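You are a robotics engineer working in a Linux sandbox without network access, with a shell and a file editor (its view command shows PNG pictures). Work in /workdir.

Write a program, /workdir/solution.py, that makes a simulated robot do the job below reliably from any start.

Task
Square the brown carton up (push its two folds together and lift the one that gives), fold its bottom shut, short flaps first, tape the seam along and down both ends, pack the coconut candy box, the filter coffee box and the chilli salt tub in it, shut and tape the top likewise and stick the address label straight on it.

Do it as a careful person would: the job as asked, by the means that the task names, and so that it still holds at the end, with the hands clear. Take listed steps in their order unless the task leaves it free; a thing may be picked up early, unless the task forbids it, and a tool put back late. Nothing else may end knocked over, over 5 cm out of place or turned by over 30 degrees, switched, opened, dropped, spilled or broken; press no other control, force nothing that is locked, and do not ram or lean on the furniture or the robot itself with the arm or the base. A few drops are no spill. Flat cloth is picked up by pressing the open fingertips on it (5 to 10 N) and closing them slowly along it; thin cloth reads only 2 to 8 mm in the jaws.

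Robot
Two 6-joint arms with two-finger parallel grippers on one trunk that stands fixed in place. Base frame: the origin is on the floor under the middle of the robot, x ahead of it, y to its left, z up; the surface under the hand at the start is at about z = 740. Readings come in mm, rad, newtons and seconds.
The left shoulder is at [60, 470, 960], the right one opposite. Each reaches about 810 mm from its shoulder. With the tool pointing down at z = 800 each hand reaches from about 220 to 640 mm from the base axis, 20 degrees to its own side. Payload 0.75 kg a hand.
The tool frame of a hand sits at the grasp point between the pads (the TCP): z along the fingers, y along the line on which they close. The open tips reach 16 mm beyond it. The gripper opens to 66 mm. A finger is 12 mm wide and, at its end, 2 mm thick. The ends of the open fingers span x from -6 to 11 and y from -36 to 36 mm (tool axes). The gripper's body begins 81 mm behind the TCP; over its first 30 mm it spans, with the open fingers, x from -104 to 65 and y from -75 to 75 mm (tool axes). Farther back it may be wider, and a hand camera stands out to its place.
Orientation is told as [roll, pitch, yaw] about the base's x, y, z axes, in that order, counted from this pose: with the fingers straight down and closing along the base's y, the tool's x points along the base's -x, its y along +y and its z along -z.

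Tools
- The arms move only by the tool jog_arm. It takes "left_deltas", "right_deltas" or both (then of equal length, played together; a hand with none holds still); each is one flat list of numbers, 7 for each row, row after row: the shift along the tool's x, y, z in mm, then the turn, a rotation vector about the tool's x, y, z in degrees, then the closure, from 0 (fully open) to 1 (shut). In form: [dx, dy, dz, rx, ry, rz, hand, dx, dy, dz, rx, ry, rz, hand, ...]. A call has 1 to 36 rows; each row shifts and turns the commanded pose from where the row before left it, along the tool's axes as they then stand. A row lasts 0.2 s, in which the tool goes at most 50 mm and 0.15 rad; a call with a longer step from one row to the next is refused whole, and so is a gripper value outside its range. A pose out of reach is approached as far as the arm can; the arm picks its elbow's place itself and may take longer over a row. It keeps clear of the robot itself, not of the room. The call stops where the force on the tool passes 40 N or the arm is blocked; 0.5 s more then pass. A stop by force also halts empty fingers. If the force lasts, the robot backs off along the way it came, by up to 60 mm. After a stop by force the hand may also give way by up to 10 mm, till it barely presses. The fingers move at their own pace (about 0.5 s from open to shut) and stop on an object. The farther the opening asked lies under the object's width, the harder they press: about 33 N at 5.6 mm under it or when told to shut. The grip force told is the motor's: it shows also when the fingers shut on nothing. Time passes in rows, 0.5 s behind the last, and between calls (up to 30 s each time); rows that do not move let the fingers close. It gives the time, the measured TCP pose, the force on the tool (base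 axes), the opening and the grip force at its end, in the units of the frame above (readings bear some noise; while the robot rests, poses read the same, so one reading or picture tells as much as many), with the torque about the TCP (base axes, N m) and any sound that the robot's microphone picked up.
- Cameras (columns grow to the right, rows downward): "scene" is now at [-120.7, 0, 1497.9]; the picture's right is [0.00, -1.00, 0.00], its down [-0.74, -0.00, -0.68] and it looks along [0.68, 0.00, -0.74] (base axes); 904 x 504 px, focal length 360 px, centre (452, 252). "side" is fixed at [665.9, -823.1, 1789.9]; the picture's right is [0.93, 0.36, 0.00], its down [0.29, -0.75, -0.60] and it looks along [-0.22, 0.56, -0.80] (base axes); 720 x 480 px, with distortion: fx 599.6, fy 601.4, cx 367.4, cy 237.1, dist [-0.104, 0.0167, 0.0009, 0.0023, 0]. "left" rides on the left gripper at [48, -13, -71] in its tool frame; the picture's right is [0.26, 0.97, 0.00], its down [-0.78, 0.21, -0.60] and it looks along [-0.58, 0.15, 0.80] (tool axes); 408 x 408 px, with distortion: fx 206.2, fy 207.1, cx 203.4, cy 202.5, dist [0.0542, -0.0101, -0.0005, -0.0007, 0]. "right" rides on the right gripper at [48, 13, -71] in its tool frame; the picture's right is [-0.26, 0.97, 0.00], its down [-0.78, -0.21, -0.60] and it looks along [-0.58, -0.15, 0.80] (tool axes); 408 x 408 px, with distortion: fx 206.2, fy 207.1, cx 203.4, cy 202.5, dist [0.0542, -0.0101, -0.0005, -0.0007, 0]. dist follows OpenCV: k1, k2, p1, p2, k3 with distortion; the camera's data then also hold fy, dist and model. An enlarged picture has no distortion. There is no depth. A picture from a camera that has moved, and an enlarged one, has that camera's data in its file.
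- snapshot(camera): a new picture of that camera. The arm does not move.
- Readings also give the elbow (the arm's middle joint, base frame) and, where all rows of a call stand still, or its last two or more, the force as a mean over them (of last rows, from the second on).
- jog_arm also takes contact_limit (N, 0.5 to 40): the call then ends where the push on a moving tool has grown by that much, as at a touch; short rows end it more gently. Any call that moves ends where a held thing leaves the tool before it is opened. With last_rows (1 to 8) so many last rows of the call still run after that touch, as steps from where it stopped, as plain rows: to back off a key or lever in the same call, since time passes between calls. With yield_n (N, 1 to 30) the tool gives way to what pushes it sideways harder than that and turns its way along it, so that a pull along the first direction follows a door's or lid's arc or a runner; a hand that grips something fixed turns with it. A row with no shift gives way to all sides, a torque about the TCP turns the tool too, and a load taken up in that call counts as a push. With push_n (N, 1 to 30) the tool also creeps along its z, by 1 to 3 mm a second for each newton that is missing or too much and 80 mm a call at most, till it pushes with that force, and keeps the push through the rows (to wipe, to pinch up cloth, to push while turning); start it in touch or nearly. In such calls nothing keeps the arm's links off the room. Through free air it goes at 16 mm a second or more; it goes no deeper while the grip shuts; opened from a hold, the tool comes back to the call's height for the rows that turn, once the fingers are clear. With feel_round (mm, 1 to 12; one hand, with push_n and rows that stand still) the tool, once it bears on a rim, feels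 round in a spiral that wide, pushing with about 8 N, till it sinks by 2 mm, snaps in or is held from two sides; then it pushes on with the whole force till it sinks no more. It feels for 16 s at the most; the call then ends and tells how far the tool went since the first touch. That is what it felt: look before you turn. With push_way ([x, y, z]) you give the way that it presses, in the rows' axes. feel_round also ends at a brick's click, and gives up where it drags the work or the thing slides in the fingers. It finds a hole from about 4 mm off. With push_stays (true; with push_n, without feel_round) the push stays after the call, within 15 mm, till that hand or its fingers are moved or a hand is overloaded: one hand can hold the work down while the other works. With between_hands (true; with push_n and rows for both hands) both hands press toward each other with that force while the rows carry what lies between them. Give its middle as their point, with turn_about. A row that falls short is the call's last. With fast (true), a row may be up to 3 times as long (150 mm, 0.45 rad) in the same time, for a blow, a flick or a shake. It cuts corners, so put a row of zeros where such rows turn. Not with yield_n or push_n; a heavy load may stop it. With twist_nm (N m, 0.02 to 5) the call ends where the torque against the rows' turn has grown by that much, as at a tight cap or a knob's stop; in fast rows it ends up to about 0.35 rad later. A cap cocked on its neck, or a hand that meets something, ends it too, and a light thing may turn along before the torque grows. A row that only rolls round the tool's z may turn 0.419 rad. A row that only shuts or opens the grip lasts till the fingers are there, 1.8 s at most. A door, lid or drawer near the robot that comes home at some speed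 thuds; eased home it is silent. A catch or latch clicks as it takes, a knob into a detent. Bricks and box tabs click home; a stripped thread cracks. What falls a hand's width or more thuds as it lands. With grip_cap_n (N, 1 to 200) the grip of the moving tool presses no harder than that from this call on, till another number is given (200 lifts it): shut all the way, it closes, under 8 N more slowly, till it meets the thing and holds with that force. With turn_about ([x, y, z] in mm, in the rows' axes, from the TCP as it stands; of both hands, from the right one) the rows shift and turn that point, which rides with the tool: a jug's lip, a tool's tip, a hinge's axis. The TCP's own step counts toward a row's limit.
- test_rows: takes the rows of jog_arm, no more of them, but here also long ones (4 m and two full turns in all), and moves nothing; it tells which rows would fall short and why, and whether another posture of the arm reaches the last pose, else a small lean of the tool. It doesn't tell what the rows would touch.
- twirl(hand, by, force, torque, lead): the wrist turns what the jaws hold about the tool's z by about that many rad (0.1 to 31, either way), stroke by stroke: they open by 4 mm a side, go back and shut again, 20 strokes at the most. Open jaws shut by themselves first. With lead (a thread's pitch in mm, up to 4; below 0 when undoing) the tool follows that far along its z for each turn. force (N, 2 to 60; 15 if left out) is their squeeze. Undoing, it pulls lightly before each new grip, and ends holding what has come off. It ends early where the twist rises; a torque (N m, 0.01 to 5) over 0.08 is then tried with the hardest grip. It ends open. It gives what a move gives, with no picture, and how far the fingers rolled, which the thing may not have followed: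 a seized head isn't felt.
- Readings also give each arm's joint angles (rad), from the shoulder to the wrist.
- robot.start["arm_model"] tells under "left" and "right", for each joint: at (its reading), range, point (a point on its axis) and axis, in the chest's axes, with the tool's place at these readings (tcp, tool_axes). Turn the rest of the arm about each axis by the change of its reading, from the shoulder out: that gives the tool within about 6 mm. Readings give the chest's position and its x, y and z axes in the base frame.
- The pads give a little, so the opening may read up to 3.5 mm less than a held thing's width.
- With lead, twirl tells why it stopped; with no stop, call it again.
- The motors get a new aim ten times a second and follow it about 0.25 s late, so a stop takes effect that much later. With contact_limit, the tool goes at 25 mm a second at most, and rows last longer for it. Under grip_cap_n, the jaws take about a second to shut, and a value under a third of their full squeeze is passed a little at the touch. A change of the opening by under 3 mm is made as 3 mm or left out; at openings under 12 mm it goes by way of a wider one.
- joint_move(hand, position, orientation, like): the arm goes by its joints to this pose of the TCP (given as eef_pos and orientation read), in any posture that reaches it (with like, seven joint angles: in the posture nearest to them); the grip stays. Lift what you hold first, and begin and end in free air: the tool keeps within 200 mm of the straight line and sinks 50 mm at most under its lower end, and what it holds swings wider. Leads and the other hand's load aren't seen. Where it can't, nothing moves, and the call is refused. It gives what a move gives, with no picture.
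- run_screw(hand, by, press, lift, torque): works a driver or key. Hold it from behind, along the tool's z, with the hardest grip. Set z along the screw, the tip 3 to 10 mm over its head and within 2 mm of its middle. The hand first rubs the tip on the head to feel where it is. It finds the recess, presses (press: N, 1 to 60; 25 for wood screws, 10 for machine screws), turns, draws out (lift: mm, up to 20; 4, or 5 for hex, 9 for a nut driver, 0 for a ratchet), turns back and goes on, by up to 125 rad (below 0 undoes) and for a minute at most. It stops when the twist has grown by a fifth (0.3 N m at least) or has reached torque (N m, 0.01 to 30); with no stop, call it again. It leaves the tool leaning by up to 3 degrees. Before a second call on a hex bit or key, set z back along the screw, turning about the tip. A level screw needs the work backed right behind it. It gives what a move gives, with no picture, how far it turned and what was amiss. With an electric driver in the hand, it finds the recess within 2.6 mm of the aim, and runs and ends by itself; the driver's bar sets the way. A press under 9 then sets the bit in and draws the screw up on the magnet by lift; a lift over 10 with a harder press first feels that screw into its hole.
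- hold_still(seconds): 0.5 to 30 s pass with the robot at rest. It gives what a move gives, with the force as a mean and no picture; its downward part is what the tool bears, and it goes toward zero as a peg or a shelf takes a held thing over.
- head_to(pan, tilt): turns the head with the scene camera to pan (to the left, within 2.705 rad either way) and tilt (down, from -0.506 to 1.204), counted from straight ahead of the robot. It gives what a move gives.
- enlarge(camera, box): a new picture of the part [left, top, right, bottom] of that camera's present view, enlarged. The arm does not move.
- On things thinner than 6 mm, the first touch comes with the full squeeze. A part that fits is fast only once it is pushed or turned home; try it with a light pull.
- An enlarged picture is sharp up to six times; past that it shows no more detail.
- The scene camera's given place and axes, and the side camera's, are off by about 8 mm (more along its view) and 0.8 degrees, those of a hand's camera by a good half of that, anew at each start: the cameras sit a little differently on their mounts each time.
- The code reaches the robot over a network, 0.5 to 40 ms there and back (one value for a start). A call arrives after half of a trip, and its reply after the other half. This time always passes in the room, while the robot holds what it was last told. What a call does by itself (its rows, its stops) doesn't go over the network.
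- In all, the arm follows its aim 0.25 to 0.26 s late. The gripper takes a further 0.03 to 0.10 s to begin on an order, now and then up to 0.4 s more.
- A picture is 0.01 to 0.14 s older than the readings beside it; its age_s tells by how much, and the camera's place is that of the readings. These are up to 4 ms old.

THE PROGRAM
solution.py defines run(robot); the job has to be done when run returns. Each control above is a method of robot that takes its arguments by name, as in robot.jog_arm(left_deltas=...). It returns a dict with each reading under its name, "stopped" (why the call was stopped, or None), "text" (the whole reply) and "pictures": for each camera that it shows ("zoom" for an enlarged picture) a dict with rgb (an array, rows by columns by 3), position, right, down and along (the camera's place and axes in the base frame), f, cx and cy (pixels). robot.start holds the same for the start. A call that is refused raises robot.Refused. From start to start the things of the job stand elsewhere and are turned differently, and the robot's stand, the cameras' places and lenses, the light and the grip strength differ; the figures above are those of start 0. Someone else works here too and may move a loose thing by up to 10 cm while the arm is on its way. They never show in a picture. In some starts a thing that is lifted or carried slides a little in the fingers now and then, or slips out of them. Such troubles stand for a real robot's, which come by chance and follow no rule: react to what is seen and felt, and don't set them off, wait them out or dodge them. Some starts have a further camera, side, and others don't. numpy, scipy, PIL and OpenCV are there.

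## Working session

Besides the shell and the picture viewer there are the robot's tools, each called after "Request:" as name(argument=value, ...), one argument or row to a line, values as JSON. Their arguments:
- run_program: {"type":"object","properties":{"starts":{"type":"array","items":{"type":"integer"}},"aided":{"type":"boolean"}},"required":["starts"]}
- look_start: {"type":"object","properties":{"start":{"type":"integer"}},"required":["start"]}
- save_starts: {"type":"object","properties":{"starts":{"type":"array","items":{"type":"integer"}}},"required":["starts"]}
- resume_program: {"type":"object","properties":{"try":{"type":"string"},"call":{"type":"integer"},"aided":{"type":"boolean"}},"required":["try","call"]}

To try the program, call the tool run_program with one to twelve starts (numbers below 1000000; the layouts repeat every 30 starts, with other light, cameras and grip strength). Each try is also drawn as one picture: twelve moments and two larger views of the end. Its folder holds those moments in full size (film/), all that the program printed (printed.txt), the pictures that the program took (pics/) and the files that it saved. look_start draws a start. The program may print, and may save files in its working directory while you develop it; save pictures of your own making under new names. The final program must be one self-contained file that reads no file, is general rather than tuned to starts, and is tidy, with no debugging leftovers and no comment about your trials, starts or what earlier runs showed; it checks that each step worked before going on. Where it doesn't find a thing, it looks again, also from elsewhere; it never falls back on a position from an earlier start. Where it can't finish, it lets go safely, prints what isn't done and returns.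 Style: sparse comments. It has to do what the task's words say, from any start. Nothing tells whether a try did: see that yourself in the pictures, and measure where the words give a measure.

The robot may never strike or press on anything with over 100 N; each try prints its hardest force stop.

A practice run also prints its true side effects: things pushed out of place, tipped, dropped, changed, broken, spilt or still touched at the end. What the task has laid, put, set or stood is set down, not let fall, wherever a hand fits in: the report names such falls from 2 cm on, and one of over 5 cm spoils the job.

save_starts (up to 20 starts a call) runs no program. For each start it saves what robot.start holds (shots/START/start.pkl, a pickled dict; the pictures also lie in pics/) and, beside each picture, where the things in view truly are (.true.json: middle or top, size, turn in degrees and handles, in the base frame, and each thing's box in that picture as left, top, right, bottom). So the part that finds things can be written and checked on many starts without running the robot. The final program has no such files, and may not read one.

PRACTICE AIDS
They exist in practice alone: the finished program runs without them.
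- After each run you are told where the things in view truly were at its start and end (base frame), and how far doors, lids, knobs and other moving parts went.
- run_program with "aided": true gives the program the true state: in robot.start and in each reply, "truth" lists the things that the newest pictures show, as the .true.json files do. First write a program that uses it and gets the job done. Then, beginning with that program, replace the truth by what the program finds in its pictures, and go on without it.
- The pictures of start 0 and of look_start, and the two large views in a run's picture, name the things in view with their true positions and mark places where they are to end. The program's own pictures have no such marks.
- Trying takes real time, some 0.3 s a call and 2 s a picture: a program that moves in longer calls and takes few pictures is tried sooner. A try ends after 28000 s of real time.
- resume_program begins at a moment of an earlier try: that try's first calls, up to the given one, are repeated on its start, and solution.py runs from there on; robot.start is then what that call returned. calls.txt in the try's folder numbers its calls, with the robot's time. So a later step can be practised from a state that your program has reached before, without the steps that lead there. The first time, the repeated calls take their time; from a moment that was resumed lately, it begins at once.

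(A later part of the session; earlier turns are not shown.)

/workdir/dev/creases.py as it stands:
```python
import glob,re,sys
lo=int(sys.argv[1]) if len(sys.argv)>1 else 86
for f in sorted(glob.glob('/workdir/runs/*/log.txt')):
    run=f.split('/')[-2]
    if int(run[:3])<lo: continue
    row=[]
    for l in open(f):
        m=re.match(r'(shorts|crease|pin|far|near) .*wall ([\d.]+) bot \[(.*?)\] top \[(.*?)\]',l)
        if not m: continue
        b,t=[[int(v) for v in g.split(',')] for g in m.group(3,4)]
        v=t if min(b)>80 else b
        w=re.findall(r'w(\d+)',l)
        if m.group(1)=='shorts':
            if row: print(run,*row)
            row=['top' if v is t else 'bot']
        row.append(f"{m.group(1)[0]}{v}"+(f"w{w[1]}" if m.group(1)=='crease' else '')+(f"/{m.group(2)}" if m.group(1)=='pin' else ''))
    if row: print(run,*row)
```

Request:
run_program(
  starts=[12,3,29,24,19,25],
  aided=true,
)

```text
start 12: the program ran to its end; ended at 274 s after 217 calls; force stops 0; side effects: parcel back bottom is still touched; parcel front bottom is still touched; picture: runs/115_start12/film.png
truly, at the start (base frame, mm): brown carton middle [400.0, -120.0, 742.0], turned -90.0 degrees; coconut candy box middle [320.0, 60.0, 757.0], turned 0.0 degrees; brown carton inside top [355.0, -120.0, 823.0], turned -90.0 degrees; filter coffee box middle [437.0, 260.0, 760.0], turned 0.0 degrees; chilli salt tub middle [282.0, 302.0, 763.0], turned 103.0 degrees; address label middle [505.0, 160.0, 815.0], turned -90.0 degrees; brown carton left bottom flap middle [313.0, -90.0, 748.0], turned to 0.0 degrees (shut 90.0, open 0.0); brown carton front bottom flap middle [309.0, -120.0, 742.0], turned to 0.0 degrees (shut 90.0, open 0.0);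 brown carton left wall middle [400.0, -90.0, 748.0], turned to 2.0 degrees (shut 90.0, open 0.0); label feeder middle [531.0, 160.0, 777.0], turned -90.0 degrees; brown carton back bottom flap middle [309.0, -280.0, 751.0], turned to 0.0 degrees (shut 90.0, open 0.0); brown carton left top flap middle [487.0, -90.0, 748.0], turned to 0.0 degrees (shut 90.0, open 0.0); brown carton front top flap middle [491.0, -120.0, 742.0], turned to 0.0 degrees (shut 90.0, open 0.0); brown carton back wall middle [400.0, -280.0, 751.0], turned to 178.0 degrees (shut 90.0, open 0.0); brown carton right bottom flap middle [313.0, -310.0, 745.0], turned to -0.0 degrees (shut 90.0, open 0.0); brown carton right wall middle [400.0, -310.0, 745.0], turned to 2.0 degrees (shut 90.0, open 0.0)
truly, at the end (base frame, mm): brown carton middle [272.0, -224.0, 871.0], turned -93.0 degrees; coconut candy box middle [320.0, 60.0, 757.0], turned 0.0 degrees; brown carton inside top [354.0, -227.0, 916.0], turned -93.0 degrees; filter coffee box middle [437.0, 260.0, 760.0], turned 0.0 degrees; chilli salt tub middle [282.0, 302.0, 763.0], turned 103.0 degrees; address label middle [505.0, 160.0, 815.0], turned -90.0 degrees; brown carton left bottom flap middle [358.0, -153.0, 918.0], turned to 90.0 degrees (shut 90.0, open 0.0); brown carton left wall middle [359.0, -113.0, 871.0], turned to 92.0 degrees (shut 90.0, open 0.0); brown carton back bottom flap middle [395.0, -223.0, 922.0], turned to 90.3 degrees (shut 90.0, open 0.0); brown carton front bottom flap middle [313.0, -225.0, 922.0], turned to 90.3 degrees (shut 90.0, open 0.0); brown carton right bottom flap middle [349.0, -295.0, 918.0], turned to 90.0 degrees (shut 90.0, open 0.0); brown carton back wall middle [436.0, -225.0,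 871.0], turned to 88.0 degrees (shut 90.0, open 0.0); brown carton left top flap middle [359.0, -113.0, 784.0], turned to -0.0 degrees (shut 90.0, open 0.0); brown carton right wall middle [349.0, -336.0, 871.0], turned to 92.0 degrees (shut 90.0, open 0.0); brown carton back top flap middle [436.0, -225.0, 780.0], turned to -0.9 degrees (shut 90.0, open 0.0); brown carton front top flap middle [273.0, -224.0, 780.0], turned to 1.8 degrees (shut 90.0, open 0.0)
truly, parts that move: brown carton left bottom flap turns from 90 (shut) to 0 (open) degrees: 0 at the start, 0 to 107.1 on the way, 90 at the end; brown carton front bottom flap turns from 90 (shut) to 0 (open) degrees: 0 at the start, -1.1 to 90.3 on the way, 90.3 at the end; brown carton left wall turns from 90 (shut) to 0 (open) degrees: 2 at the start, 2 to 135 on the way, 92 at the end; brown carton back bottom flap turns from 90 (shut) to 0 (open) degrees: 0 at the start, 0 to 90.4 on the way, 90.3 at the end; brown carton left top flap turns from 90 (shut) to 0 (open) degrees: 0 at the start, 0 to 0 on the way, -0 at the end; brown carton front top flap turns from 90 (shut) to 0 (open) degrees: 0 at the start, -0.9 to 1.8 on the way, 1.8 at the end; brown carton back wall turns from 90 (shut) to 0 (open) degrees: 178 at the start, 45 to 178 on the way, 88 at the end; brown carton right bottom flap turns from 90 (shut) to 0 (open) degrees: -0 at the start, -0 to 142 on the way, 90 at the end

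start 3: the program ran to its end; ended at 275 s after 216 calls; force stops 0; side effects: parcel back bottom is still touched; parcel front bottom is still touched; picture: runs/115_start3/film.png
truly, at the start (base frame, mm): brown carton middle [445.0, -114.0, 742.0], turned -63.0 degrees; coconut candy box middle [481.0, 100.0, 757.0], turned 166.0 degrees; brown carton inside top [405.0, -134.0, 823.0], turned -63.0 degrees; filter coffee box middle [428.0, 319.0, 760.0], turned -73.0 degrees; chilli salt tub middle [354.0, 140.0, 763.0], turned -51.0 degrees; address label middle [552.0, 235.0, 815.0], turned -103.0 degrees; brown carton left bottom flap middle [354.0, -126.0, 748.0], turned to 0.0 degrees (shut 90.0, open 0.0); brown carton front bottom flap middle [364.0, -155.0, 742.0], turned to 0.0 degrees (shut 90.0, open 0.0); brown carton left wall middle [432.0, -87.0, 748.0], turned to 2.0 degrees (shut 90.0, open 0.0); brown carton back bottom flap middle [436.0, -298.0, 751.0], turned to 0.0 degrees (shut 90.0, open 0.0); brown carton left top flap middle [510.0, -48.0, 748.0], turned to 0.0 degrees (shut 90.0, open 0.0); label feeder middle [577.0, 229.0, 777.0], turned -103.0 degrees; brown carton front top flap middle [527.0, -73.0, 742.0], turned to 0.0 degrees (shut 90.0, open 0.0); brown carton back wall middle [517.0, -257.0, 751.0], turned to 178.0 degrees (shut 90.0, open 0.0); brown carton right bottom flap middle [453.0, -323.0, 745.0], turned to -0.0 degrees (shut 90.0, open 0.0); brown carton right wall middle [531.0, -284.0, 745.0], turned to 2.0 degrees (shut 90.0, open 0.0)
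truly, at the end (base frame, mm): brown carton middle [279.0, -214.0, 871.0], turned -97.0 degrees; coconut candy box middle [481.0, 100.0, 757.0], turned 166.0 degrees; brown carton inside top [360.0, -224.0, 916.0], turned -97.0 degrees; filter coffee box middle [428.0, 319.0, 760.0], turned -73.0 degrees; chilli salt tub middle [354.0, 140.0, 763.0], turned -51.0 degrees; address label middle [552.0, 235.0, 815.0], turned -103.0 degrees; brown carton left bottom flap middle [371.0, -151.0, 918.0], turned to 90.0 degrees (shut 90.0, open 0.0); brown carton left wall middle [375.0, -110.0, 871.0], turned to 92.1 degrees (shut 90.0, open 0.0); brown carton back bottom flap middle [402.0, -223.0, 922.0], turned to 90.3 degrees (shut 90.0, open 0.0); brown carton front bottom flap middle [319.0, -219.0, 922.0], turned to 90.3 degrees (shut 90.0, open 0.0); brown carton right bottom flap middle [350.0, -291.0, 918.0], turned to 90.1 degrees (shut 90.0, open 0.0); brown carton back wall middle [442.0, -228.0, 871.0], turned to 87.9 degrees (shut 90.0, open 0.0); brown carton left top flap middle [375.0, -110.0, 784.0], turned to -0.0 degrees (shut 90.0, open 0.0); brown carton right wall middle [346.0, -332.0, 871.0], turned to 92.1 degrees (shut 90.0, open 0.0); brown carton back top flap middle [440.0, -228.0, 780.0], turned to 2.2 degrees (shut 90.0, open 0.0); brown carton front top flap middle [278.0, -213.0, 780.0], turned to -1.2 degrees (shut 90.0, open 0.0)
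truly, parts that move: brown carton left bottom flap turns from 90 (shut) to 0 (open) degrees: 0 at the start, 0 to 105.6 on the way, 90 at the end; brown carton front bottom flap turns from 90 (shut) to 0 (open) degrees: 0 at the start, -0.2 to 90.3 on the way, 90.3 at the end; brown carton left wall turns from 90 (shut) to 0 (open) degrees: 2 at the start, 2 to 135 on the way, 92.1 at the end; brown carton back bottom flap turns from 90 (shut) to 0 (open) degrees: 0 at the start, 0 to 90.4 on the way, 90.3 at the end; brown carton left top flap turns from 90 (shut) to 0 (open) degrees: 0 at the start, 0 to 0 on the way, -0 at the end; brown carton front top flap turns from 90 (shut) to 0 (open) degrees: 0 at the start, -2 to 1.8 on the way, -1.2 at the end; brown carton back wall turns from 90 (shut) to 0 (open) degrees: 178 at the start, 45 to 178 on the way, 87.9 at the end; brown carton right bottom flap turns from 90 (shut) to 0 (open) degrees: -0 at the start, -0 to 145.3 on the way, 90.1 at the end

start 29: the program ran to its end; ended at 363 s after 295 calls; force stops 0; side effects: parcel back bottom is still touched; parcel front bottom is still touched; picture: runs/115_start29/film.png
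truly, at the start (base frame, mm): brown carton middle [387.0, -74.0, 742.0], turned -76.0 degrees; coconut candy box middle [374.0, 114.0, 757.0], turned 177.0 degrees; brown carton inside top [344.0, -85.0, 823.0], turned -76.0 degrees; filter coffee box middle [495.0, 301.0, 760.0], turned -157.0 degrees; chilli salt tub middle [333.0, 241.0, 763.0], turned -171.0 degrees; address label middle [539.0, 176.0, 815.0], turned -87.0 degrees; brown carton left bottom flap middle [295.0, -66.0, 748.0], turned to 0.0 degrees (shut 90.0, open 0.0); brown carton front bottom flap middle [298.0, -96.0, 742.0], turned to 0.0 degrees (shut 90.0, open 0.0); brown carton left wall middle [380.0, -45.0, 748.0], turned to 2.0 degrees (shut 90.0, open 0.0); brown carton back bottom flap middle [337.0, -252.0, 751.0], turned to 0.0 degrees (shut 90.0, open 0.0); brown carton back wall middle [425.0, -230.0, 751.0], turned to 178.0 degrees (shut 90.0, open 0.0); brown carton left top flap middle [465.0, -24.0, 748.0], turned to 0.0 degrees (shut 90.0, open 0.0); brown carton front top flap middle [476.0, -52.0, 742.0], turned to 0.0 degrees (shut 90.0, open 0.0); brown carton back top flap middle [514.0, -208.0, 751.0], turned to 0.0 degrees (shut 90.0, open 0.0); label feeder middle [565.0, 177.0, 777.0], turned -87.0 degrees
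truly, at the end (base frame, mm): brown carton middle [287.0, -212.0, 871.0], turned -93.0 degrees; coconut candy box middle [374.0, 114.0, 757.0], turned 177.0 degrees; brown carton inside top [369.0, -215.0, 916.0], turned -93.0 degrees; filter coffee box middle [495.0, 301.0, 760.0], turned -157.0 degrees; chilli salt tub middle [333.0, 241.0, 763.0], turned -171.0 degrees; address label middle [539.0, 176.0, 815.0], turned -87.0 degrees; brown carton left bottom flap middle [372.0, -144.0, 918.0], turned to 90.0 degrees (shut 90.0, open 0.0); brown carton left wall middle [374.0, -103.0, 871.0], turned to 90.0 degrees (shut 90.0, open 0.0); brown carton back bottom flap middle [410.0, -217.0, 922.0], turned to 90.3 degrees (shut 90.0, open 0.0); brown carton front bottom flap middle [328.0, -213.0, 922.0], turned to 90.3 degrees (shut 90.0, open 0.0); brown carton right bottom flap middle [366.0, -286.0, 917.0], turned to 91.8 degrees (shut 90.0, open 0.0); brown carton back wall middle [451.0, -218.0, 871.0], turned to 90.0 degrees (shut 90.0, open 0.0); brown carton right wall middle [364.0, -327.0, 871.0], turned to 90.0 degrees (shut 90.0, open 0.0); brown carton left top flap middle [374.0, -103.0, 784.0], turned to -0.0 degrees (shut 90.0, open 0.0); brown carton back top flap middle [448.0, -218.0, 780.0], turned to 3.2 degrees (shut 90.0, open 0.0); brown carton front top flap middle [287.0, -212.0, 780.0], turned to -0.9 degrees (shut 90.0, open 0.0)
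truly, parts that move: brown carton left bottom flap turns from 90 (shut) to 0 (open) degrees: 0 at the start, 0 to 108.1 on the way, 90 at the end; brown carton front bottom flap turns from 90 (shut) to 0 (open) degrees: 0 at the start, -0.7 to 90.3 on the way, 90.3 at the end; brown carton left wall turns from 90 (shut) to 0 (open) degrees: 2 at the start, 2 to 135 on the way, 90 at the end; brown carton back bottom flap turns from 90 (shut) to 0 (open) degrees: 0 at the start, 0 to 90.4 on the way, 90.3 at the end; brown carton back wall turns from 90 (shut) to 0 (open) degrees: 178 at the start, 45 to 178 on the way, 90 at the end; brown carton left top flap turns from 90 (shut) to 0 (open) degrees: 0 at the start, 0 to 0 on the way, -0 at the end; brown carton front top flap turns from 90 (shut) to 0 (open) degrees: 0 at the start, -2.2 to 13.9 on the way, -0.9 at the end; brown carton back top flap turns from 90 (shut) to 0 (open) degrees: 0 at the start, -12.6 to 4.5 on the way, 3.2 at the end
Trouble folding the bottom shut: the far long flap did not go down.

start 24: the program ran to its end; ended at 299 s after 240 calls; force stops 0; side effects: parcel back bottom is still touched; parcel front bottom is still touched; picture: runs/115_start24/film.png
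truly, at the start (base frame, mm): brown carton middle [436.0, -91.0, 742.0], turned -89.0 degrees; coconut candy box middle [429.0, 98.0, 757.0], turned 16.0 degrees; brown carton inside top [391.0, -92.0, 823.0], turned -89.0 degrees; filter coffee box middle [434.0, 245.0, 760.0], turned -141.0 degrees; chilli salt tub middle [316.0, 316.0, 763.0], turned 62.0 degrees; address label middle [587.0, 222.0, 815.0], turned -111.0 degrees; brown carton left bottom flap middle [348.0, -63.0, 748.0], turned to 0.0 degrees (shut 90.0, open 0.0); brown carton front bottom flap middle [344.0, -93.0, 742.0], turned to 0.0 degrees (shut 90.0, open 0.0); brown carton left wall middle [435.0, -61.0, 748.0], turned to 2.0 degrees (shut 90.0, open 0.0); brown carton back bottom flap middle [347.0, -253.0, 751.0], turned to 0.0 degrees (shut 90.0, open 0.0); brown carton back wall middle [439.0, -251.0, 751.0], turned to 178.0 degrees (shut 90.0, open 0.0); brown carton left top flap middle [523.0, -59.0, 748.0], turned to 0.0 degrees (shut 90.0, open 0.0); brown carton right bottom flap middle [352.0, -283.0, 745.0], turned to -0.0 degrees (shut 90.0, open 0.0); brown carton front top flap middle [527.0, -90.0, 742.0], turned to 0.0 degrees (shut 90.0, open 0.0); label feeder middle [611.0, 213.0, 777.0], turned -111.0 degrees; brown carton right wall middle [439.0, -281.0, 745.0], turned to 2.0 degrees (shut 90.0, open 0.0)
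truly, at the end (base frame, mm): brown carton middle [286.0, -218.0, 871.0], turned -89.0 degrees; coconut candy box middle [429.0, 98.0, 757.0], turned 16.0 degrees; brown carton inside top [368.0, -217.0, 916.0], turned -89.0 degrees; filter coffee box middle [434.0, 245.0, 760.0], turned -141.0 degrees; chilli salt tub middle [316.0, 316.0, 763.0], turned 62.0 degrees; address label middle [587.0, 222.0, 815.0], turned -111.0 degrees; brown carton left bottom flap middle [366.0, -149.0, 918.0], turned to 90.0 degrees (shut 90.0, open 0.0); brown carton left wall middle [367.0, -108.0, 871.0], turned to 87.6 degrees (shut 90.0, open 0.0); brown carton front bottom flap middle [327.0, -217.0, 922.0], turned to 90.3 degrees (shut 90.0, open 0.0); brown carton back bottom flap middle [409.0, -223.0, 922.0], turned to 90.3 degrees (shut 90.0, open 0.0); brown carton right bottom flap middle [370.0, -291.0, 914.0], turned to 95.9 degrees (shut 90.0, open 0.0); brown carton back wall middle [450.0, -222.0, 871.0], turned to 92.4 degrees (shut 90.0, open 0.0); brown carton right wall middle [369.0, -332.0, 871.0], turned to 87.6 degrees (shut 90.0, open 0.0); brown carton left top flap middle [367.0, -108.0, 784.0], turned to -0.0 degrees (shut 90.0, open 0.0); brown carton back top flap middle [448.0, -222.0, 780.0], turned to 2.7 degrees (shut 90.0, open 0.0); brown carton front top flap middle [285.0, -218.0, 780.0], turned to -1.7 degrees (shut 90.0, open 0.0)
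truly, parts that move: brown carton left bottom flap turns from 90 (shut) to 0 (open) degrees: 0 at the start, 0 to 107.4 on the way, 90 at the end; brown carton front bottom flap turns from 90 (shut) to 0 (open) degrees: 0 at the start, 0 to 90.3 on the way, 90.3 at the end; brown carton left wall turns from 90 (shut) to 0 (open) degrees: 2 at the start, 2 to 135 on the way, 87.6 at the end; brown carton back bottom flap turns from 90 (shut) to 0 (open) degrees: 0 at the start, 0 to 90.7 on the way, 90.3 at the end; brown carton back wall turns from 90 (shut) to 0 (open) degrees: 178 at the start, 45 to 178 on the way, 92.4 at the end; brown carton left top flap turns from 90 (shut) to 0 (open) degrees: 0 at the start, 0 to 0 on the way, -0 at the end; brown carton right bottom flap turns from 90 (shut) to 0 (open) degrees: -0 at the start, -0 to 160.3 on the way, 95.9 at the end; brown carton front top flap turns from 90 (shut) to 0 (open) degrees: 0 at the start, -2 to 1.1 on the way, -1.7 at the end
Trouble folding the bottom shut: injected.

start 19: the program ran to its end; ended at 797 s after 668 calls; force stops 0; side effects: parcel back top is still touched; parcel front top is still touched; picture: runs/115_start19/film.png
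truly, at the start (base frame, mm): brown carton middle [357.0, -113.0, 742.0], turned -100.0 degrees; coconut candy box middle [553.0, 45.0, 757.0], turned -179.0 degrees; brown carton inside top [313.0, -106.0, 823.0], turned -100.0 degrees; filter coffee box middle [340.0, 293.0, 760.0], turned -140.0 degrees; chilli salt tub middle [398.0, 83.0, 763.0], turned -168.0 degrees; address label middle [559.0, 162.0, 815.0], turned -78.0 degrees; brown carton left wall middle [362.0, -83.0, 748.0], turned to 2.0 degrees (shut 90.0, open 0.0); brown carton left bottom flap middle [276.0, -69.0, 748.0], turned to 0.0 degrees (shut 90.0, open 0.0); brown carton front bottom flap middle [267.0, -98.0, 742.0], turned to 0.0 degrees (shut 90.0, open 0.0); brown carton left top flap middle [448.0, -98.0, 748.0], turned to 0.0 degrees (shut 90.0, open 0.0); brown carton front top flap middle [447.0, -128.0, 742.0], turned to 0.0 degrees (shut 90.0, open 0.0); brown carton back wall middle [330.0, -271.0, 751.0], turned to 178.0 degrees (shut 90.0, open 0.0); brown carton back bottom flap middle [240.0, -255.0, 751.0], turned to 0.0 degrees (shut 90.0, open 0.0); brown carton back top flap middle [420.0, -286.0, 751.0], turned to 0.0 degrees (shut 90.0, open 0.0); label feeder middle [585.0, 167.0, 777.0], turned -78.0 degrees
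truly, at the end (base frame, mm): brown carton middle [437.0, -220.0, 792.0], turned -93.0 degrees; coconut candy box middle [373.0, -155.0, 764.0], turned 179.0 degrees; brown carton inside top [355.0, -216.0, 748.0], turned -93.0 degrees; filter coffee box middle [387.0, -231.0, 766.0], turned -179.0 degrees; chilli salt tub middle [303.0, -221.0, 768.0], turned -23.0 degrees; address label middle [559.0, 162.0, 815.0], turned -78.0 degrees; brown carton left top flap middle [359.0, -145.0, 839.0], turned to 90.0 degrees (shut 90.0, open 0.0); brown carton left wall middle [360.0, -105.0, 792.0], turned to 89.9 degrees (shut 90.0, open 0.0); brown carton front top flap middle [396.0, -218.0, 843.0], turned to 90.3 degrees (shut 90.0, open 0.0); brown carton back top flap middle [314.0, -214.0, 843.0], turned to 89.6 degrees (shut 90.0, open 0.0); brown carton left bottom flap middle [359.0, -145.0, 745.0], turned to 89.8 degrees (shut 90.0, open 0.0); brown carton right top flap middle [352.0, -287.0, 839.0], turned to 90.0 degrees (shut 90.0, open 0.0); brown carton back wall middle [274.0, -213.0, 792.0], turned to 90.1 degrees (shut 90.0, open 0.0); brown carton front bottom flap middle [396.0, -218.0, 742.0], turned to 90.1 degrees (shut 90.0, open 0.0); brown carton right wall middle [350.0, -328.0, 792.0], turned to 89.9 degrees (shut 90.0, open 0.0); brown carton back bottom flap middle [314.0, -215.0, 742.0], turned to 90.1 degrees (shut 90.0, open 0.0)
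truly, parts that move: brown carton left wall turns from 90 (shut) to 0 (open) degrees: 2 at the start, 2 to 135 on the way, 89.9 at the end; brown carton left bottom flap turns from 90 (shut) to 0 (open) degrees: 0 at the start, 0 to 105 on the way, 89.8 at the end; brown carton front bottom flap turns from 90 (shut) to 0 (open) degrees: 0 at the start, 0 to 90.3 on the way, 90.1 at the end; brown carton left top flap turns from 90 (shut) to 0 (open) degrees: 0 at the start, -5.8 to 104.7 on the way, 90 at the end; brown carton front top flap turns from 90 (shut) to 0 (open) degrees: 0 at the start, -2 to 90.3 on the way, 90.3 at the end; brown carton back wall turns from 90 (shut) to 0 (open) degrees: 178 at the start, 45 to 178 on the way, 90.1 at the end; brown carton back bottom flap turns from 90 (shut) to 0 (open) degrees: 0 at the start, 0 to 90.8 on the way, 90.1 at the end; brown carton back top flap turns from 90 (shut) to 0 (open) degrees: 0 at the start, -1.1 to 89.6 on the way, 89.6 at the end
Trouble taping the bottom: the tape does not cover the seam and both ends.

start 25: the program ran to its end; ended at 741 s after 613 calls; force stops 0; side effects: parcel back top is still touched; parcel front top is still touched; picture: runs/115_start25/film.png
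truly, at the start (base frame, mm): brown carton middle [418.0, -112.0, 742.0], turned -106.0 degrees; coconut candy box middle [314.0, 84.0, 757.0], turned 15.0 degrees; brown carton inside top [375.0, -100.0, 823.0], turned -106.0 degrees; filter coffee box middle [457.0, 305.0, 760.0], turned -170.0 degrees; chilli salt tub middle [313.0, 211.0, 763.0], turned -9.0 degrees; address label middle [456.0, 190.0, 815.0], turned -101.0 degrees; brown carton front bottom flap middle [330.0, -88.0, 742.0], turned to 0.0 degrees (shut 90.0, open 0.0); brown carton left bottom flap middle [342.0, -60.0, 748.0], turned to 0.0 degrees (shut 90.0, open 0.0); brown carton back bottom flap middle [287.0, -242.0, 751.0], turned to 0.0 degrees (shut 90.0, open 0.0); label feeder middle [481.0, 185.0, 777.0], turned -101.0 degrees; brown carton left wall middle [427.0, -83.0, 748.0], turned to 2.0 degrees (shut 90.0, open 0.0); brown carton back wall middle [375.0, -266.0, 751.0], turned to 178.0 degrees (shut 90.0, open 0.0); brown carton left top flap middle [511.0, -107.0, 748.0], turned to 0.0 degrees (shut 90.0, open 0.0); brown carton front top flap middle [506.0, -137.0, 742.0], turned to 0.0 degrees (shut 90.0, open 0.0); brown carton back top flap middle [463.0, -291.0, 751.0], turned to 0.0 degrees (shut 90.0, open 0.0); leaflet middle [697.0, -105.0, 873.0], turned -99.0 degrees
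truly, at the end (base frame, mm): brown carton middle [450.0, -215.0, 792.0], turned -91.0 degrees; coconut candy box middle [386.0, -155.0, 764.0], turned 1.0 degrees; brown carton inside top [368.0, -214.0, 748.0], turned -91.0 degrees; filter coffee box middle [403.0, -220.0, 765.0], turned 179.0 degrees; chilli salt tub middle [316.0, -216.0, 767.0], turned -160.0 degrees; address label middle [456.0, 191.0, 815.0], turned -101.0 degrees; brown carton left top flap middle [369.0, -142.0, 839.0], turned to 90.0 degrees (shut 90.0, open 0.0); brown carton left wall middle [370.0, -101.0, 792.0], turned to 90.7 degrees (shut 90.0, open 0.0); brown carton front top flap middle [409.0, -214.0, 843.0], turned to 90.2 degrees (shut 90.0, open 0.0); brown carton back top flap middle [327.0, -211.0, 843.0], turned to 90.3 degrees (shut 90.0, open 0.0); brown carton left bottom flap middle [369.0, -142.0, 745.0], turned to 89.8 degrees (shut 90.0, open 0.0); brown carton right top flap middle [368.0, -284.0, 838.0], turned to 91.9 degrees (shut 90.0, open 0.0); brown carton back wall middle [287.0, -211.0, 792.0], turned to 89.3 degrees (shut 90.0, open 0.0); brown carton front bottom flap middle [409.0, -214.0, 742.0], turned to 90.1 degrees (shut 90.0, open 0.0); brown carton right wall middle [367.0, -325.0, 792.0], turned to 90.7 degrees (shut 90.0, open 0.0); brown carton back bottom flap middle [327.0, -211.0, 742.0], turned to 90.1 degrees (shut 90.0, open 0.0)
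truly, parts that move: brown carton front bottom flap turns from 90 (shut) to 0 (open) degrees: 0 at the start, 0 to 90.3 on the way, 90.1 at the end; brown carton left bottom flap turns from 90 (shut) to 0 (open) degrees: 0 at the start, 0 to 106.4 on the way, 89.8 at the end; brown carton back bottom flap turns from 90 (shut) to 0 (open) degrees: 0 at the start, 0 to 90.4 on the way, 90.1 at the end; brown carton left wall turns from 90 (shut) to 0 (open) degrees: 2 at the start, 2 to 135 on the way, 90.7 at the end; brown carton back wall turns from 90 (shut) to 0 (open) degrees: 178 at the start, 45 to 178 on the way, 89.3 at the end; brown carton left top flap turns from 90 (shut) to 0 (open) degrees: 0 at the start, -0.4 to 106 on the way, 90 at the end; brown carton front top flap turns from 90 (shut) to 0 (open) degrees: 0 at the start, -1.2 to 90.4 on the way, 90.2 at the end; brown carton back top flap turns from 90 (shut) to 0 (open) degrees: 0 at the start, 0 to 90.3 on the way, 90.3 at the end
Trouble packing the goods: the coconut candy box has been moved.
Trouble folding the top shut: injected.
```

```bash
cd /workdir && sed -n '/^MARK shut/,/^MARK tape/p' runs/115_start19/log.txt | grep -v "^  fit\|^box\|^unmoved" | cut -c1-170 | head -60; python3 dev/creases.py 114 | sed 's/, /,/g' | awk '{print $1,$2,$4,$5,$6,$7}' | cut -c1-110
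```

```text
MARK shut 215 t 266
gun room 15 1 [0 0 1]
held gun [-12.5 9.8 -5.5] 0.94 [-56.3 -37 234.6] | true roller in tool [-52.5 -31.8 232.9] turn [-0.9 -11.5 2.6]
held gun [12.5 13.9 -9.2] 0.96 [42.5 -37.1 238.6] | true roller in tool [41.2 -29 238.1] turn [-1.1 12.4 0.6]
held gun [24.8 16.5 -10.8] 0.91 [90.4 -36.8 224.7] | true roller in tool [92.8 -30 222.6] turn [-1.3 26.1 -1]
[0.01, 0.02, 0.02, 0.01, 0.01, 0.03, 0.01]
hover aim [1 0 84] lag [0 3 6] w22 true [-8 2 92] psi 41 tilt -3 F[3 -1 0] box [2 -1 0] 
on aim [1 0 47] lag [-1 -3 -2] w23 true [-4 21 66] psi 47 tilt -2 F[2 0 5] box [2 -1 0] ['rip', 'rip']
at aim [1 -70 47] lag [-5 1 -3] w23 true [-7 -46 66] psi 48 tilt -2 F[-3 4 -3] box [1 -1 0] ['rip, rip']
[0.49, 0.48, 0.5, 0.48, 0.48, 0.49, 0.49]
hover aim [-2 138 -12] lag [0 3 1] w22 true [-5 140 -8] psi 4 tilt -1 F[-7 -14 -13] box [0 0 0] ['snap']
on aim [-2 94 -12] lag [-1 -4 0] w25 true [-5 127 -11] psi 11 tilt -2 F[7 20 0] box [0 0 0] 
at aim [-2 94 60] lag [10 -25 4] w22 true [13 89 66] psi 11 tilt 1 F[2 5 -2] box [0 -1 0] ['rip, rip']
hover aim [0 60 84] lag [1 1 0] w22 true [2 64 86] psi 26 tilt -1 F[6 7 3] box [0 -1 0] ['rip']
on aim [0 60 65] lag [-1 -5 -1] w22 true [3 57 66] psi 25 tilt -0 F[4 3 8] box [0 -1 0] ['snap, rip']
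at aim [0 95 65] lag [1 -4 -1] w22 true [5 94 66] psi 25 tilt -0 F[-4 -5 0] box [0 -1 0] ['rip']
at aim [5 -138 65] lag [-7 -10 -10] w22 true [7 -152 55] psi 27 tilt -0 F[-1 2 -3] box [-1 -1 0] ['rip, rip, rip, rip']
hover aim [-2 -150 25] lag [0 2 4] w22 true [7 -153 24] psi 63 tilt 1 F[0 1 -2] box [-1 -1 0] 
on aim [-2 -114 25] lag [-3 1 8] w24 true [5 -127 17] psi 60 tilt 1 F[0 -15 -5] box [-1 0 0] ['snap, rip']
at aim [-2 -114 47] lag [-4 3 4] w24 true [4 -127 33] psi 59 tilt 1 F[-2 -8 -10] box [-1 0 0] 
at aim [-2 -114 -3] lag [-3 5 9] w25 true [5 -128 -14] psi 59 tilt 1 F[0 -10 1] box [-1 0 0] ['rip']
at aim [-2 -114 -3] lag [-2 10 9] w26 true [5 -131 -8] psi 37 tilt 1 F[-1 -9 -8] box [-1 0 0] ['snap']
off aim [-2 -245 18] lag [1 1 1] w23 true [9 -262 14] psi 26 tilt 1 F[-3 4 -9] box [-2 0 0] 
laid l [6 -2 -12] F[6 -1 3] w0 r [1 -1 2] F[1 1 2] w22 [427 -511 771]
back [-0.376 -0.321 0] -2.25
[0.03, 0.52, 0.54, 0.54, 0.53, 0.49, 0.49, 0.48, 0.46, 0.46, 0.47, 0.48, 0.5, 0.49, 0.49, 0.48, 0.51]
[0.33, 0.29, 0.29, 0.29]
[0.02, 0.49, 0.49, 0.5]
Trouble taping the bottom: the tape does not cover the seam and both ends.
  FAILED call 331 t 400 l [1 0 -1] F[1 -1 4] w66 r [0 0 0] F[1 1 3] w66 | true [364 -216 871] -5.0 tilt 90 wall 91.4 bot [90, 90, 90, 96] top [1, 0, 0, 0] []
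leans [(90, 5), (90, 5)] [array([0.15, 12]), array([0.15, 12])]
slide 0 miss [-8 1 0] lead [0 0 0] l [5 2 -4] F[9 6 -9] w66 r [0 -1 -1] F[-5 -15 3] w66 | true [368 -220 878] -1.0 tilt 90 wall 91.4
slide 0 miss [0 0 0] lead [-6 1 0] l [5 3 -8] F[10 9 -9] w66 r [-1 0 -2] F[6 -18 -5] w66 | true [362 -218 876] -1.0 tilt 90 wall 91.5
slid [-4 3] -1 | true [362 -218 871] -1.0 tilt 90 wall 91.4
gun room 15 1 [0 0 1]
held gun [-14 10.5 -4] 0.93 [-61 -37 233.9] | true roller in tool [-60.8 -33.2 230.7] turn [-0.2 -13.3 -0.5]
held gun [12.2 13.5 -8.5] 0.96 [42.1 -37.1 238.5] | true roller in tool [41.3 -30.7 238.4] turn [-0.8 12.3 0.4]
held gun [25 16.5 -9.4] 0.91 [92.6 -36.8 224.3] | true roller in tool [97.7 -30.1 220.5] turn [-1.1 27.1 -0.1]
[0.48, 0.48, 0.5, 0.48, 0.48, 0.48, 0.49]
hover aim [0 138 -12] lag [0 2 1] w22 true [-5 139 -9] psi 4 tilt -2 F[-6 -13 -12] box [0 -1 0] 
on aim [0 92 -12] lag [-1 -4 -1] w25 true [-6 125 -13] psi 11 tilt -2 F[5 20 1] box [0 -1 0] 
at aim [0 92 60] lag [5 -15 4] w23 true [-1 110 66] psi 14 tilt -2 F[-1 3 -3] box [1 -2 0] ['rip, rip']
hover aim [2 60 84] lag [3 -1 1] w22 true [5 64 86] psi 26 tilt -1 F[5 6 3] box [1 -2 0] 
on aim [2 60 66] lag [2 -5 -1] w22 true [3 61 66] psi 26 tilt -1 F[4 2 9] box [1 -2 0] ['snap, rip']
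at aim [2 95 66] lag [3 -5 -1] w22 true [6 95 66] psi 25 tilt -0 F[-3 -4 -1] box [1 -2 0] ['rip']
at aim [7 -138 66] lag [-9 -10 -13] w22 true [9 -143 55] psi 30 tilt -1 F[-6 3 -10] box [1 -2 0] ['rip, rip, rip, rip']
hover aim [0 -150 17] lag [1 2 3] w22 true [11 -148 18] psi 64 tilt 0 F[1 2 -2] box [1 -2 0] 
on aim [0 -115 17] lag [-2 1 8] w24 true [12 -127 8] psi 60 tilt 1 F[3 -15 -6] box [0 -2 0] ['rip']
at aim [0 -115 39] lag [-2 3 5] w25 true [12 -127 25] psi 59 tilt 1 F[0 -8 -10] box [0 -2 0] ['rip']
at aim [0 -115 -11] lag [-2 4 9] w25 true [14 -127 -22] psi 59 tilt 2 F[0 -9 1] box [0 -2 0] ['rip']
at aim [0 -115 -11] lag [4 5 11] w25 true [15 -133 -13] psi 37 tilt 2 F[-3 -13 -4] box [1 -2 0] ['snap']
off aim [0 -246 18] lag [-1 2 0] w23 true [17 -260 13] psi 26 tilt 2 F[-4 5 -9] box [0 -2 0] 
laid l [5 -2 -11] F[6 -3 3] w0 r [3 -1 1] F[2 0 2] w22 [429 -511 770]
back [2.268 -0.1056 0] -1.7499999999999858
[0.58, 0.54, 0.56, 0.54, 0.52, 0.5, 0.48, 0.48, 0.46, 0.47, 0.45, 0.47, 0.5, 0.5, 0.51, 0.52, 0.52]
[0.34, 0.3, 0.3, 0.3]
[0.52, 0.48, 0.47, 0.49]
MARK tape 465 t 551
MARK shut 668 t 797
114_start12 bot c[0,60,0,143]w26 p[0,105,0,81]/89.6 f[32,106,-1,82] 
114_start19 bot c[0,58,0,148]w24 p[0,105,0,88]/88.4 f[90,105,0,91] n[2,0,-1,0]
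114_start213 bot c[0,58,0,156]w17 p[0,106,0,93]/88.7 f[91,106,0,95] n[2,0,-1,0]
114_start24 bot c[0,60,0,160]w16 p[0,105,0,96]/89.7 f[91,106,0,96] p[46,105,0,96]/89.7
114_start3 bot c[0,58,0,142]w26 p[0,105,0,81]/89.1 f[30,106,-1,81] 
114_start3 bot c[12,66,-1,163]w16 p[12,105,-1,98]/87.8 f[91,105,-1,99] n[5,0,-3,0]
114_start6 bot c[0,61,0,164]w14 p[0,106,0,98]/89.5 f[91,106,0,98] n[2,0,-2,0]
115_start12 bot c[0,61,0,142]w27 p[0,106,0,84]/89.9 f[90,106,-1,91] n[0,0,2,0]
115_start19 bot c[0,59,0,160]w17 p[0,104,0,96]/89.4 f[91,105,0,96] n[3,0,-2,0]
115_start19 top c[1,57,-1,142]w27 p[1,105,-1,83]/91.4 f[1,105,90,90] n[89,90,90,90]
115_start24 bot c[0,60,0,160]w16 p[0,106,0,96]/90.6 f[91,106,0,96] p[46,106,0,96]/87.6
115_start25 bot c[0,60,0,156]w17 p[0,106,0,90]/89.0 f[90,106,0,91] n[2,0,-1,0]
115_start25 top c[1,58,0,156]w17 p[1,106,0,92]/90.7 f[1,106,90,92] p[1,106,46,92]/90.7
115_start29 bot c[0,60,0,142]w27 p[0,105,0,84]/90.2 f[41,106,-1,85] 
115_start29 bot c[17,73,-1,159]w15 p[17,105,-1,92]/88.0 f[90,105,-1,92] n[4,0,-2,0]
115_start3 bot c[0,59,0,145]w25 p[0,105,0,86]/88.8 f[90,106,0,91] n[3,0,-2,0]
```

```bash
cd /workdir && ls && cat mkfinal.sh && wc -l src/*.py
```

```text
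dev
fitk.py
fitlag.py
fitlag2.py
keep
lay.py
mk.sh
mk2.sh
mk3.sh
mkfinal.sh
mont.py
pics
runs
shots
solution.py
src
st.py
stages.txt
stages2.txt
start0
t1.py
t10.py
t11.py
t12.py
t13.py
t2.py
t3.py
t4.py
t5.py
t6.py
t7.py
t8.py
t9.py
tab.py
v
#!/bin/bash
# final build: drops '# DEV' lines
cat src/[a-z]_*.py | grep -v '# DEV$' | sed 's/  # FINAL$//' > solution.py
python3 -c "import solution"
  158 src/a_geom.py
  288 src/b_robot.py
  420 src/c_vision.py
  164 src/d_start.py
  316 src/e_erect.py
  135 src/f_close.py
  404 src/g_tape.py
  209 src/h_pack.py
  117 src/i_label.py
   50 src/z_run.py
 2261 total
```

```bash
cd /workdir && cp keep/sol_112.py solution.py && diff -r keep/src_112 src | head -400
```

```text
diff -r keep/src_112/b_robot.py src/b_robot.py
62a63,66
>     @property
>     def miss(self):
>         return norm(self.now.P - self.goal.P)
> 
diff -r keep/src_112/c_vision.py src/c_vision.py
161a162,167
>     def ignore(self, parts):
>         """Take no colour from where these parts show."""
>         self.colour('card')
>         elsewhere = self.draw(parts) == 0
>         self.classes = {name: mask & elsewhere for name, mask in self.classes.items()}
> 
diff -r keep/src_112/d_start.py src/d_start.py
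117c117
<         self.edge = self.work = self.lying = self.box = self.label = None
---
>         self.edge = self.work = self.lying = self.box = self.flaps = self.label = None
diff -r keep/src_112/e_erect.py src/e_erect.py
175,177c175,177
< def see_box(job, upper, corner=90):
<     """Where the standing carton is; job.box holds the guess, `upper` the folds of its upper flaps."""
<     z = job.box.P[2]
---
> def fit_box(sight, guess, upper, corner):
>     """Whether a standing carton with these folds of its upper flaps is seen, how well it matches, and where."""
>     z, count = guess.P[2], 3 if corner else 4
182a183,191
>     starts = [(*guess.P[:2] + d, guess.yaw, 90)[:count] for d in ((0, 0), (40, 0), (-40, 0), (0, 40), (0, -40))]
>     x, quality = sight.fit([(shape, ['card'], ['table'])], starts, (8, 8, 4, 4)[:count], doubt=vec(40, 40, 5, 9)[:count])
>     explained, share = sight.explained(shape(*x), 'card'), sight.share(shape(*x), 'card')
>     print('  fit', upper, x.round(1), round(quality, 2), round(explained, 2), round(explained + share, 2))  # DEV
>     return quality >= .88 and explained >= .8, explained + share, Pose(vec(*x[:2], z), Rz(x[2])), upper
> 
> 
> def see_box(job, *folds, corner=90):
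>     """Where the standing carton is; job.box holds the guess, and job.flaps gets the likeliest of the folds."""
184,188c193,197
<         count = 3 if corner else 4
<         starts = [(*job.box.P[:2] + d, job.box.yaw, 90)[:count] for d in ((0, 0), (40, 0), (-40, 0), (0, 40), (0, -40))]
<         x, quality = sight.fit([(shape, ['card'], ['table'])], starts, (8, 8, 4, 4)[:count], doubt=vec(40, 40, 5, 9)[:count])
<         print('box', x.round(1), round(quality, 2), round(sight.explained(shape(*x), 'card'), 2), truth_box(job))  # DEV
<         if quality < .88 or sight.explained(shape(*x), 'card') < .8:
---
>         if job.gun_left:
>             sight.ignore([job.gun_left.place(GUN_ROLL)])
>         seen, _, box, upper = max((fit_box(sight, job.box, upper, corner) for upper in folds), key=lambda fit: fit[:2])
>         print('box', np.r_[box.P[:2], box.yaw].round(1), seen, upper, truth_box(job))  # DEV
>         if not seen:
190c199
<         return x
---
>         return box, upper
192,193c201
<     x = search(job.rig, find, job.box.P + Z * 20, 440)
<     job.box = Pose(vec(*x[:2], z), Rz(x[2]))
---
>     job.box, job.flaps = search(job.rig, find, job.box.P + Z * 20, 440)
197c205
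< def unmoved(job, upper):
---
> def unmoved(job, *folds, leeway=12):
199c207
<     box = see_box(job, upper)
---
>     box = see_box(job, *folds)
201c209
<     if norm(box.P - before.P) > 12 or abs(box.yaw - before.yaw) > 6:
---
>     if norm(box.P - before.P) > leeway or abs(box.yaw - before.yaw) > leeway / 2:
308c316
<     see_box(job, STRAIGHT, None)
---
>     see_box(job, STRAIGHT, corner=None)
diff -r keep/src_112/f_close.py src/f_close.py
5,6c5,6
< LID = LONG_HINGE + BOARD
< SHORT_DOWN, CREASED, LONG_DOWN = (0, 55, 0, 55), (0, 55, 0, 90), (70, 90, 70, 90)
---
> LID, PINCH = LONG_HINGE + BOARD, 16
> SHORT_DOWN, CREASED, FAR_DOWN, LONG_DOWN = (0, 55, 0, 55), (0, 55, 0, 90), (70, 90, 0, 90), (70, 90, 70, 90)
25c25
<     unmoved(job, STRAIGHT)
---
>     unmoved(job, job.flaps)
46c46
<     unmoved(job, SHORT_DOWN)
---
>     unmoved(job, job.flaps)
48c48
<     right.go(way(20, 32, 12, 40), way(20, 32, 12, 18), hold=3)
---
>     right.go(way(20, 32, 12, 40), way(20, 32, 12, PINCH), hold=3)
79c79
<     unmoved(job, CREASED)
---
>     unmoved(job, job.flaps)
85c85,86
<     rig.both(*[(pin.pushing(box.R @ X * force * cos(angle) - Z * 12), far(angle, radius, force))
---
>     brace = box.R @ X * (job.flaps < FAR_DOWN)
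>     rig.both(*[(pin.pushing(brace * force * cos(angle) - Z * 12), far(angle, radius, force))
88,89c89,94
<     if right.now.P[2] - right.goal.P[2] > 12:
<         right.go(far(40, 66), far(-5, 75), far(-20, 110), step=15)
---
>     try:
>         if right.miss > 13:
>             raise Failed('the far long flap did not go down')
>         unmoved(job, FAR_DOWN, leeway=20)
>     except Failed:
>         right.go(right.now, right.now.moved(box.R @ vec(90, 0, 20)), far(-20, 110), step=10)
91c96
<         raise Failed('the far long flap did not go down')
---
>         raise
93d97
<     job.folded = True
96a101,102
>     if left.miss > 17:
>         raise Failed('the near long flap did not go down')
99a106,108
>     unmoved(job, CREASED, SHUT, leeway=20)
>     if job.flaps != SHUT:
>         raise Failed('the long flaps still stand')
114a124
>     """Fold the flaps in their order, from as far as they are seen to be folded."""
116,120c126,132
<         centred(job, STRAIGHT)
<         fold_short_flaps(job)
<         see_box(job, SHORT_DOWN)
<         crease(job)
<         see_box(job, CREASED)
---
>         see_box(job, STRAIGHT, *(SHORT_DOWN, FAR_DOWN, LONG_DOWN) * bool(job.tries))
>         centred(job, job.flaps)
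>         if job.flaps < FAR_DOWN:
>             fold_short_flaps(job)
>             see_box(job, SHORT_DOWN)
>             crease(job)
>             see_box(job, CREASED)
121a134
>         job.folded = True
```

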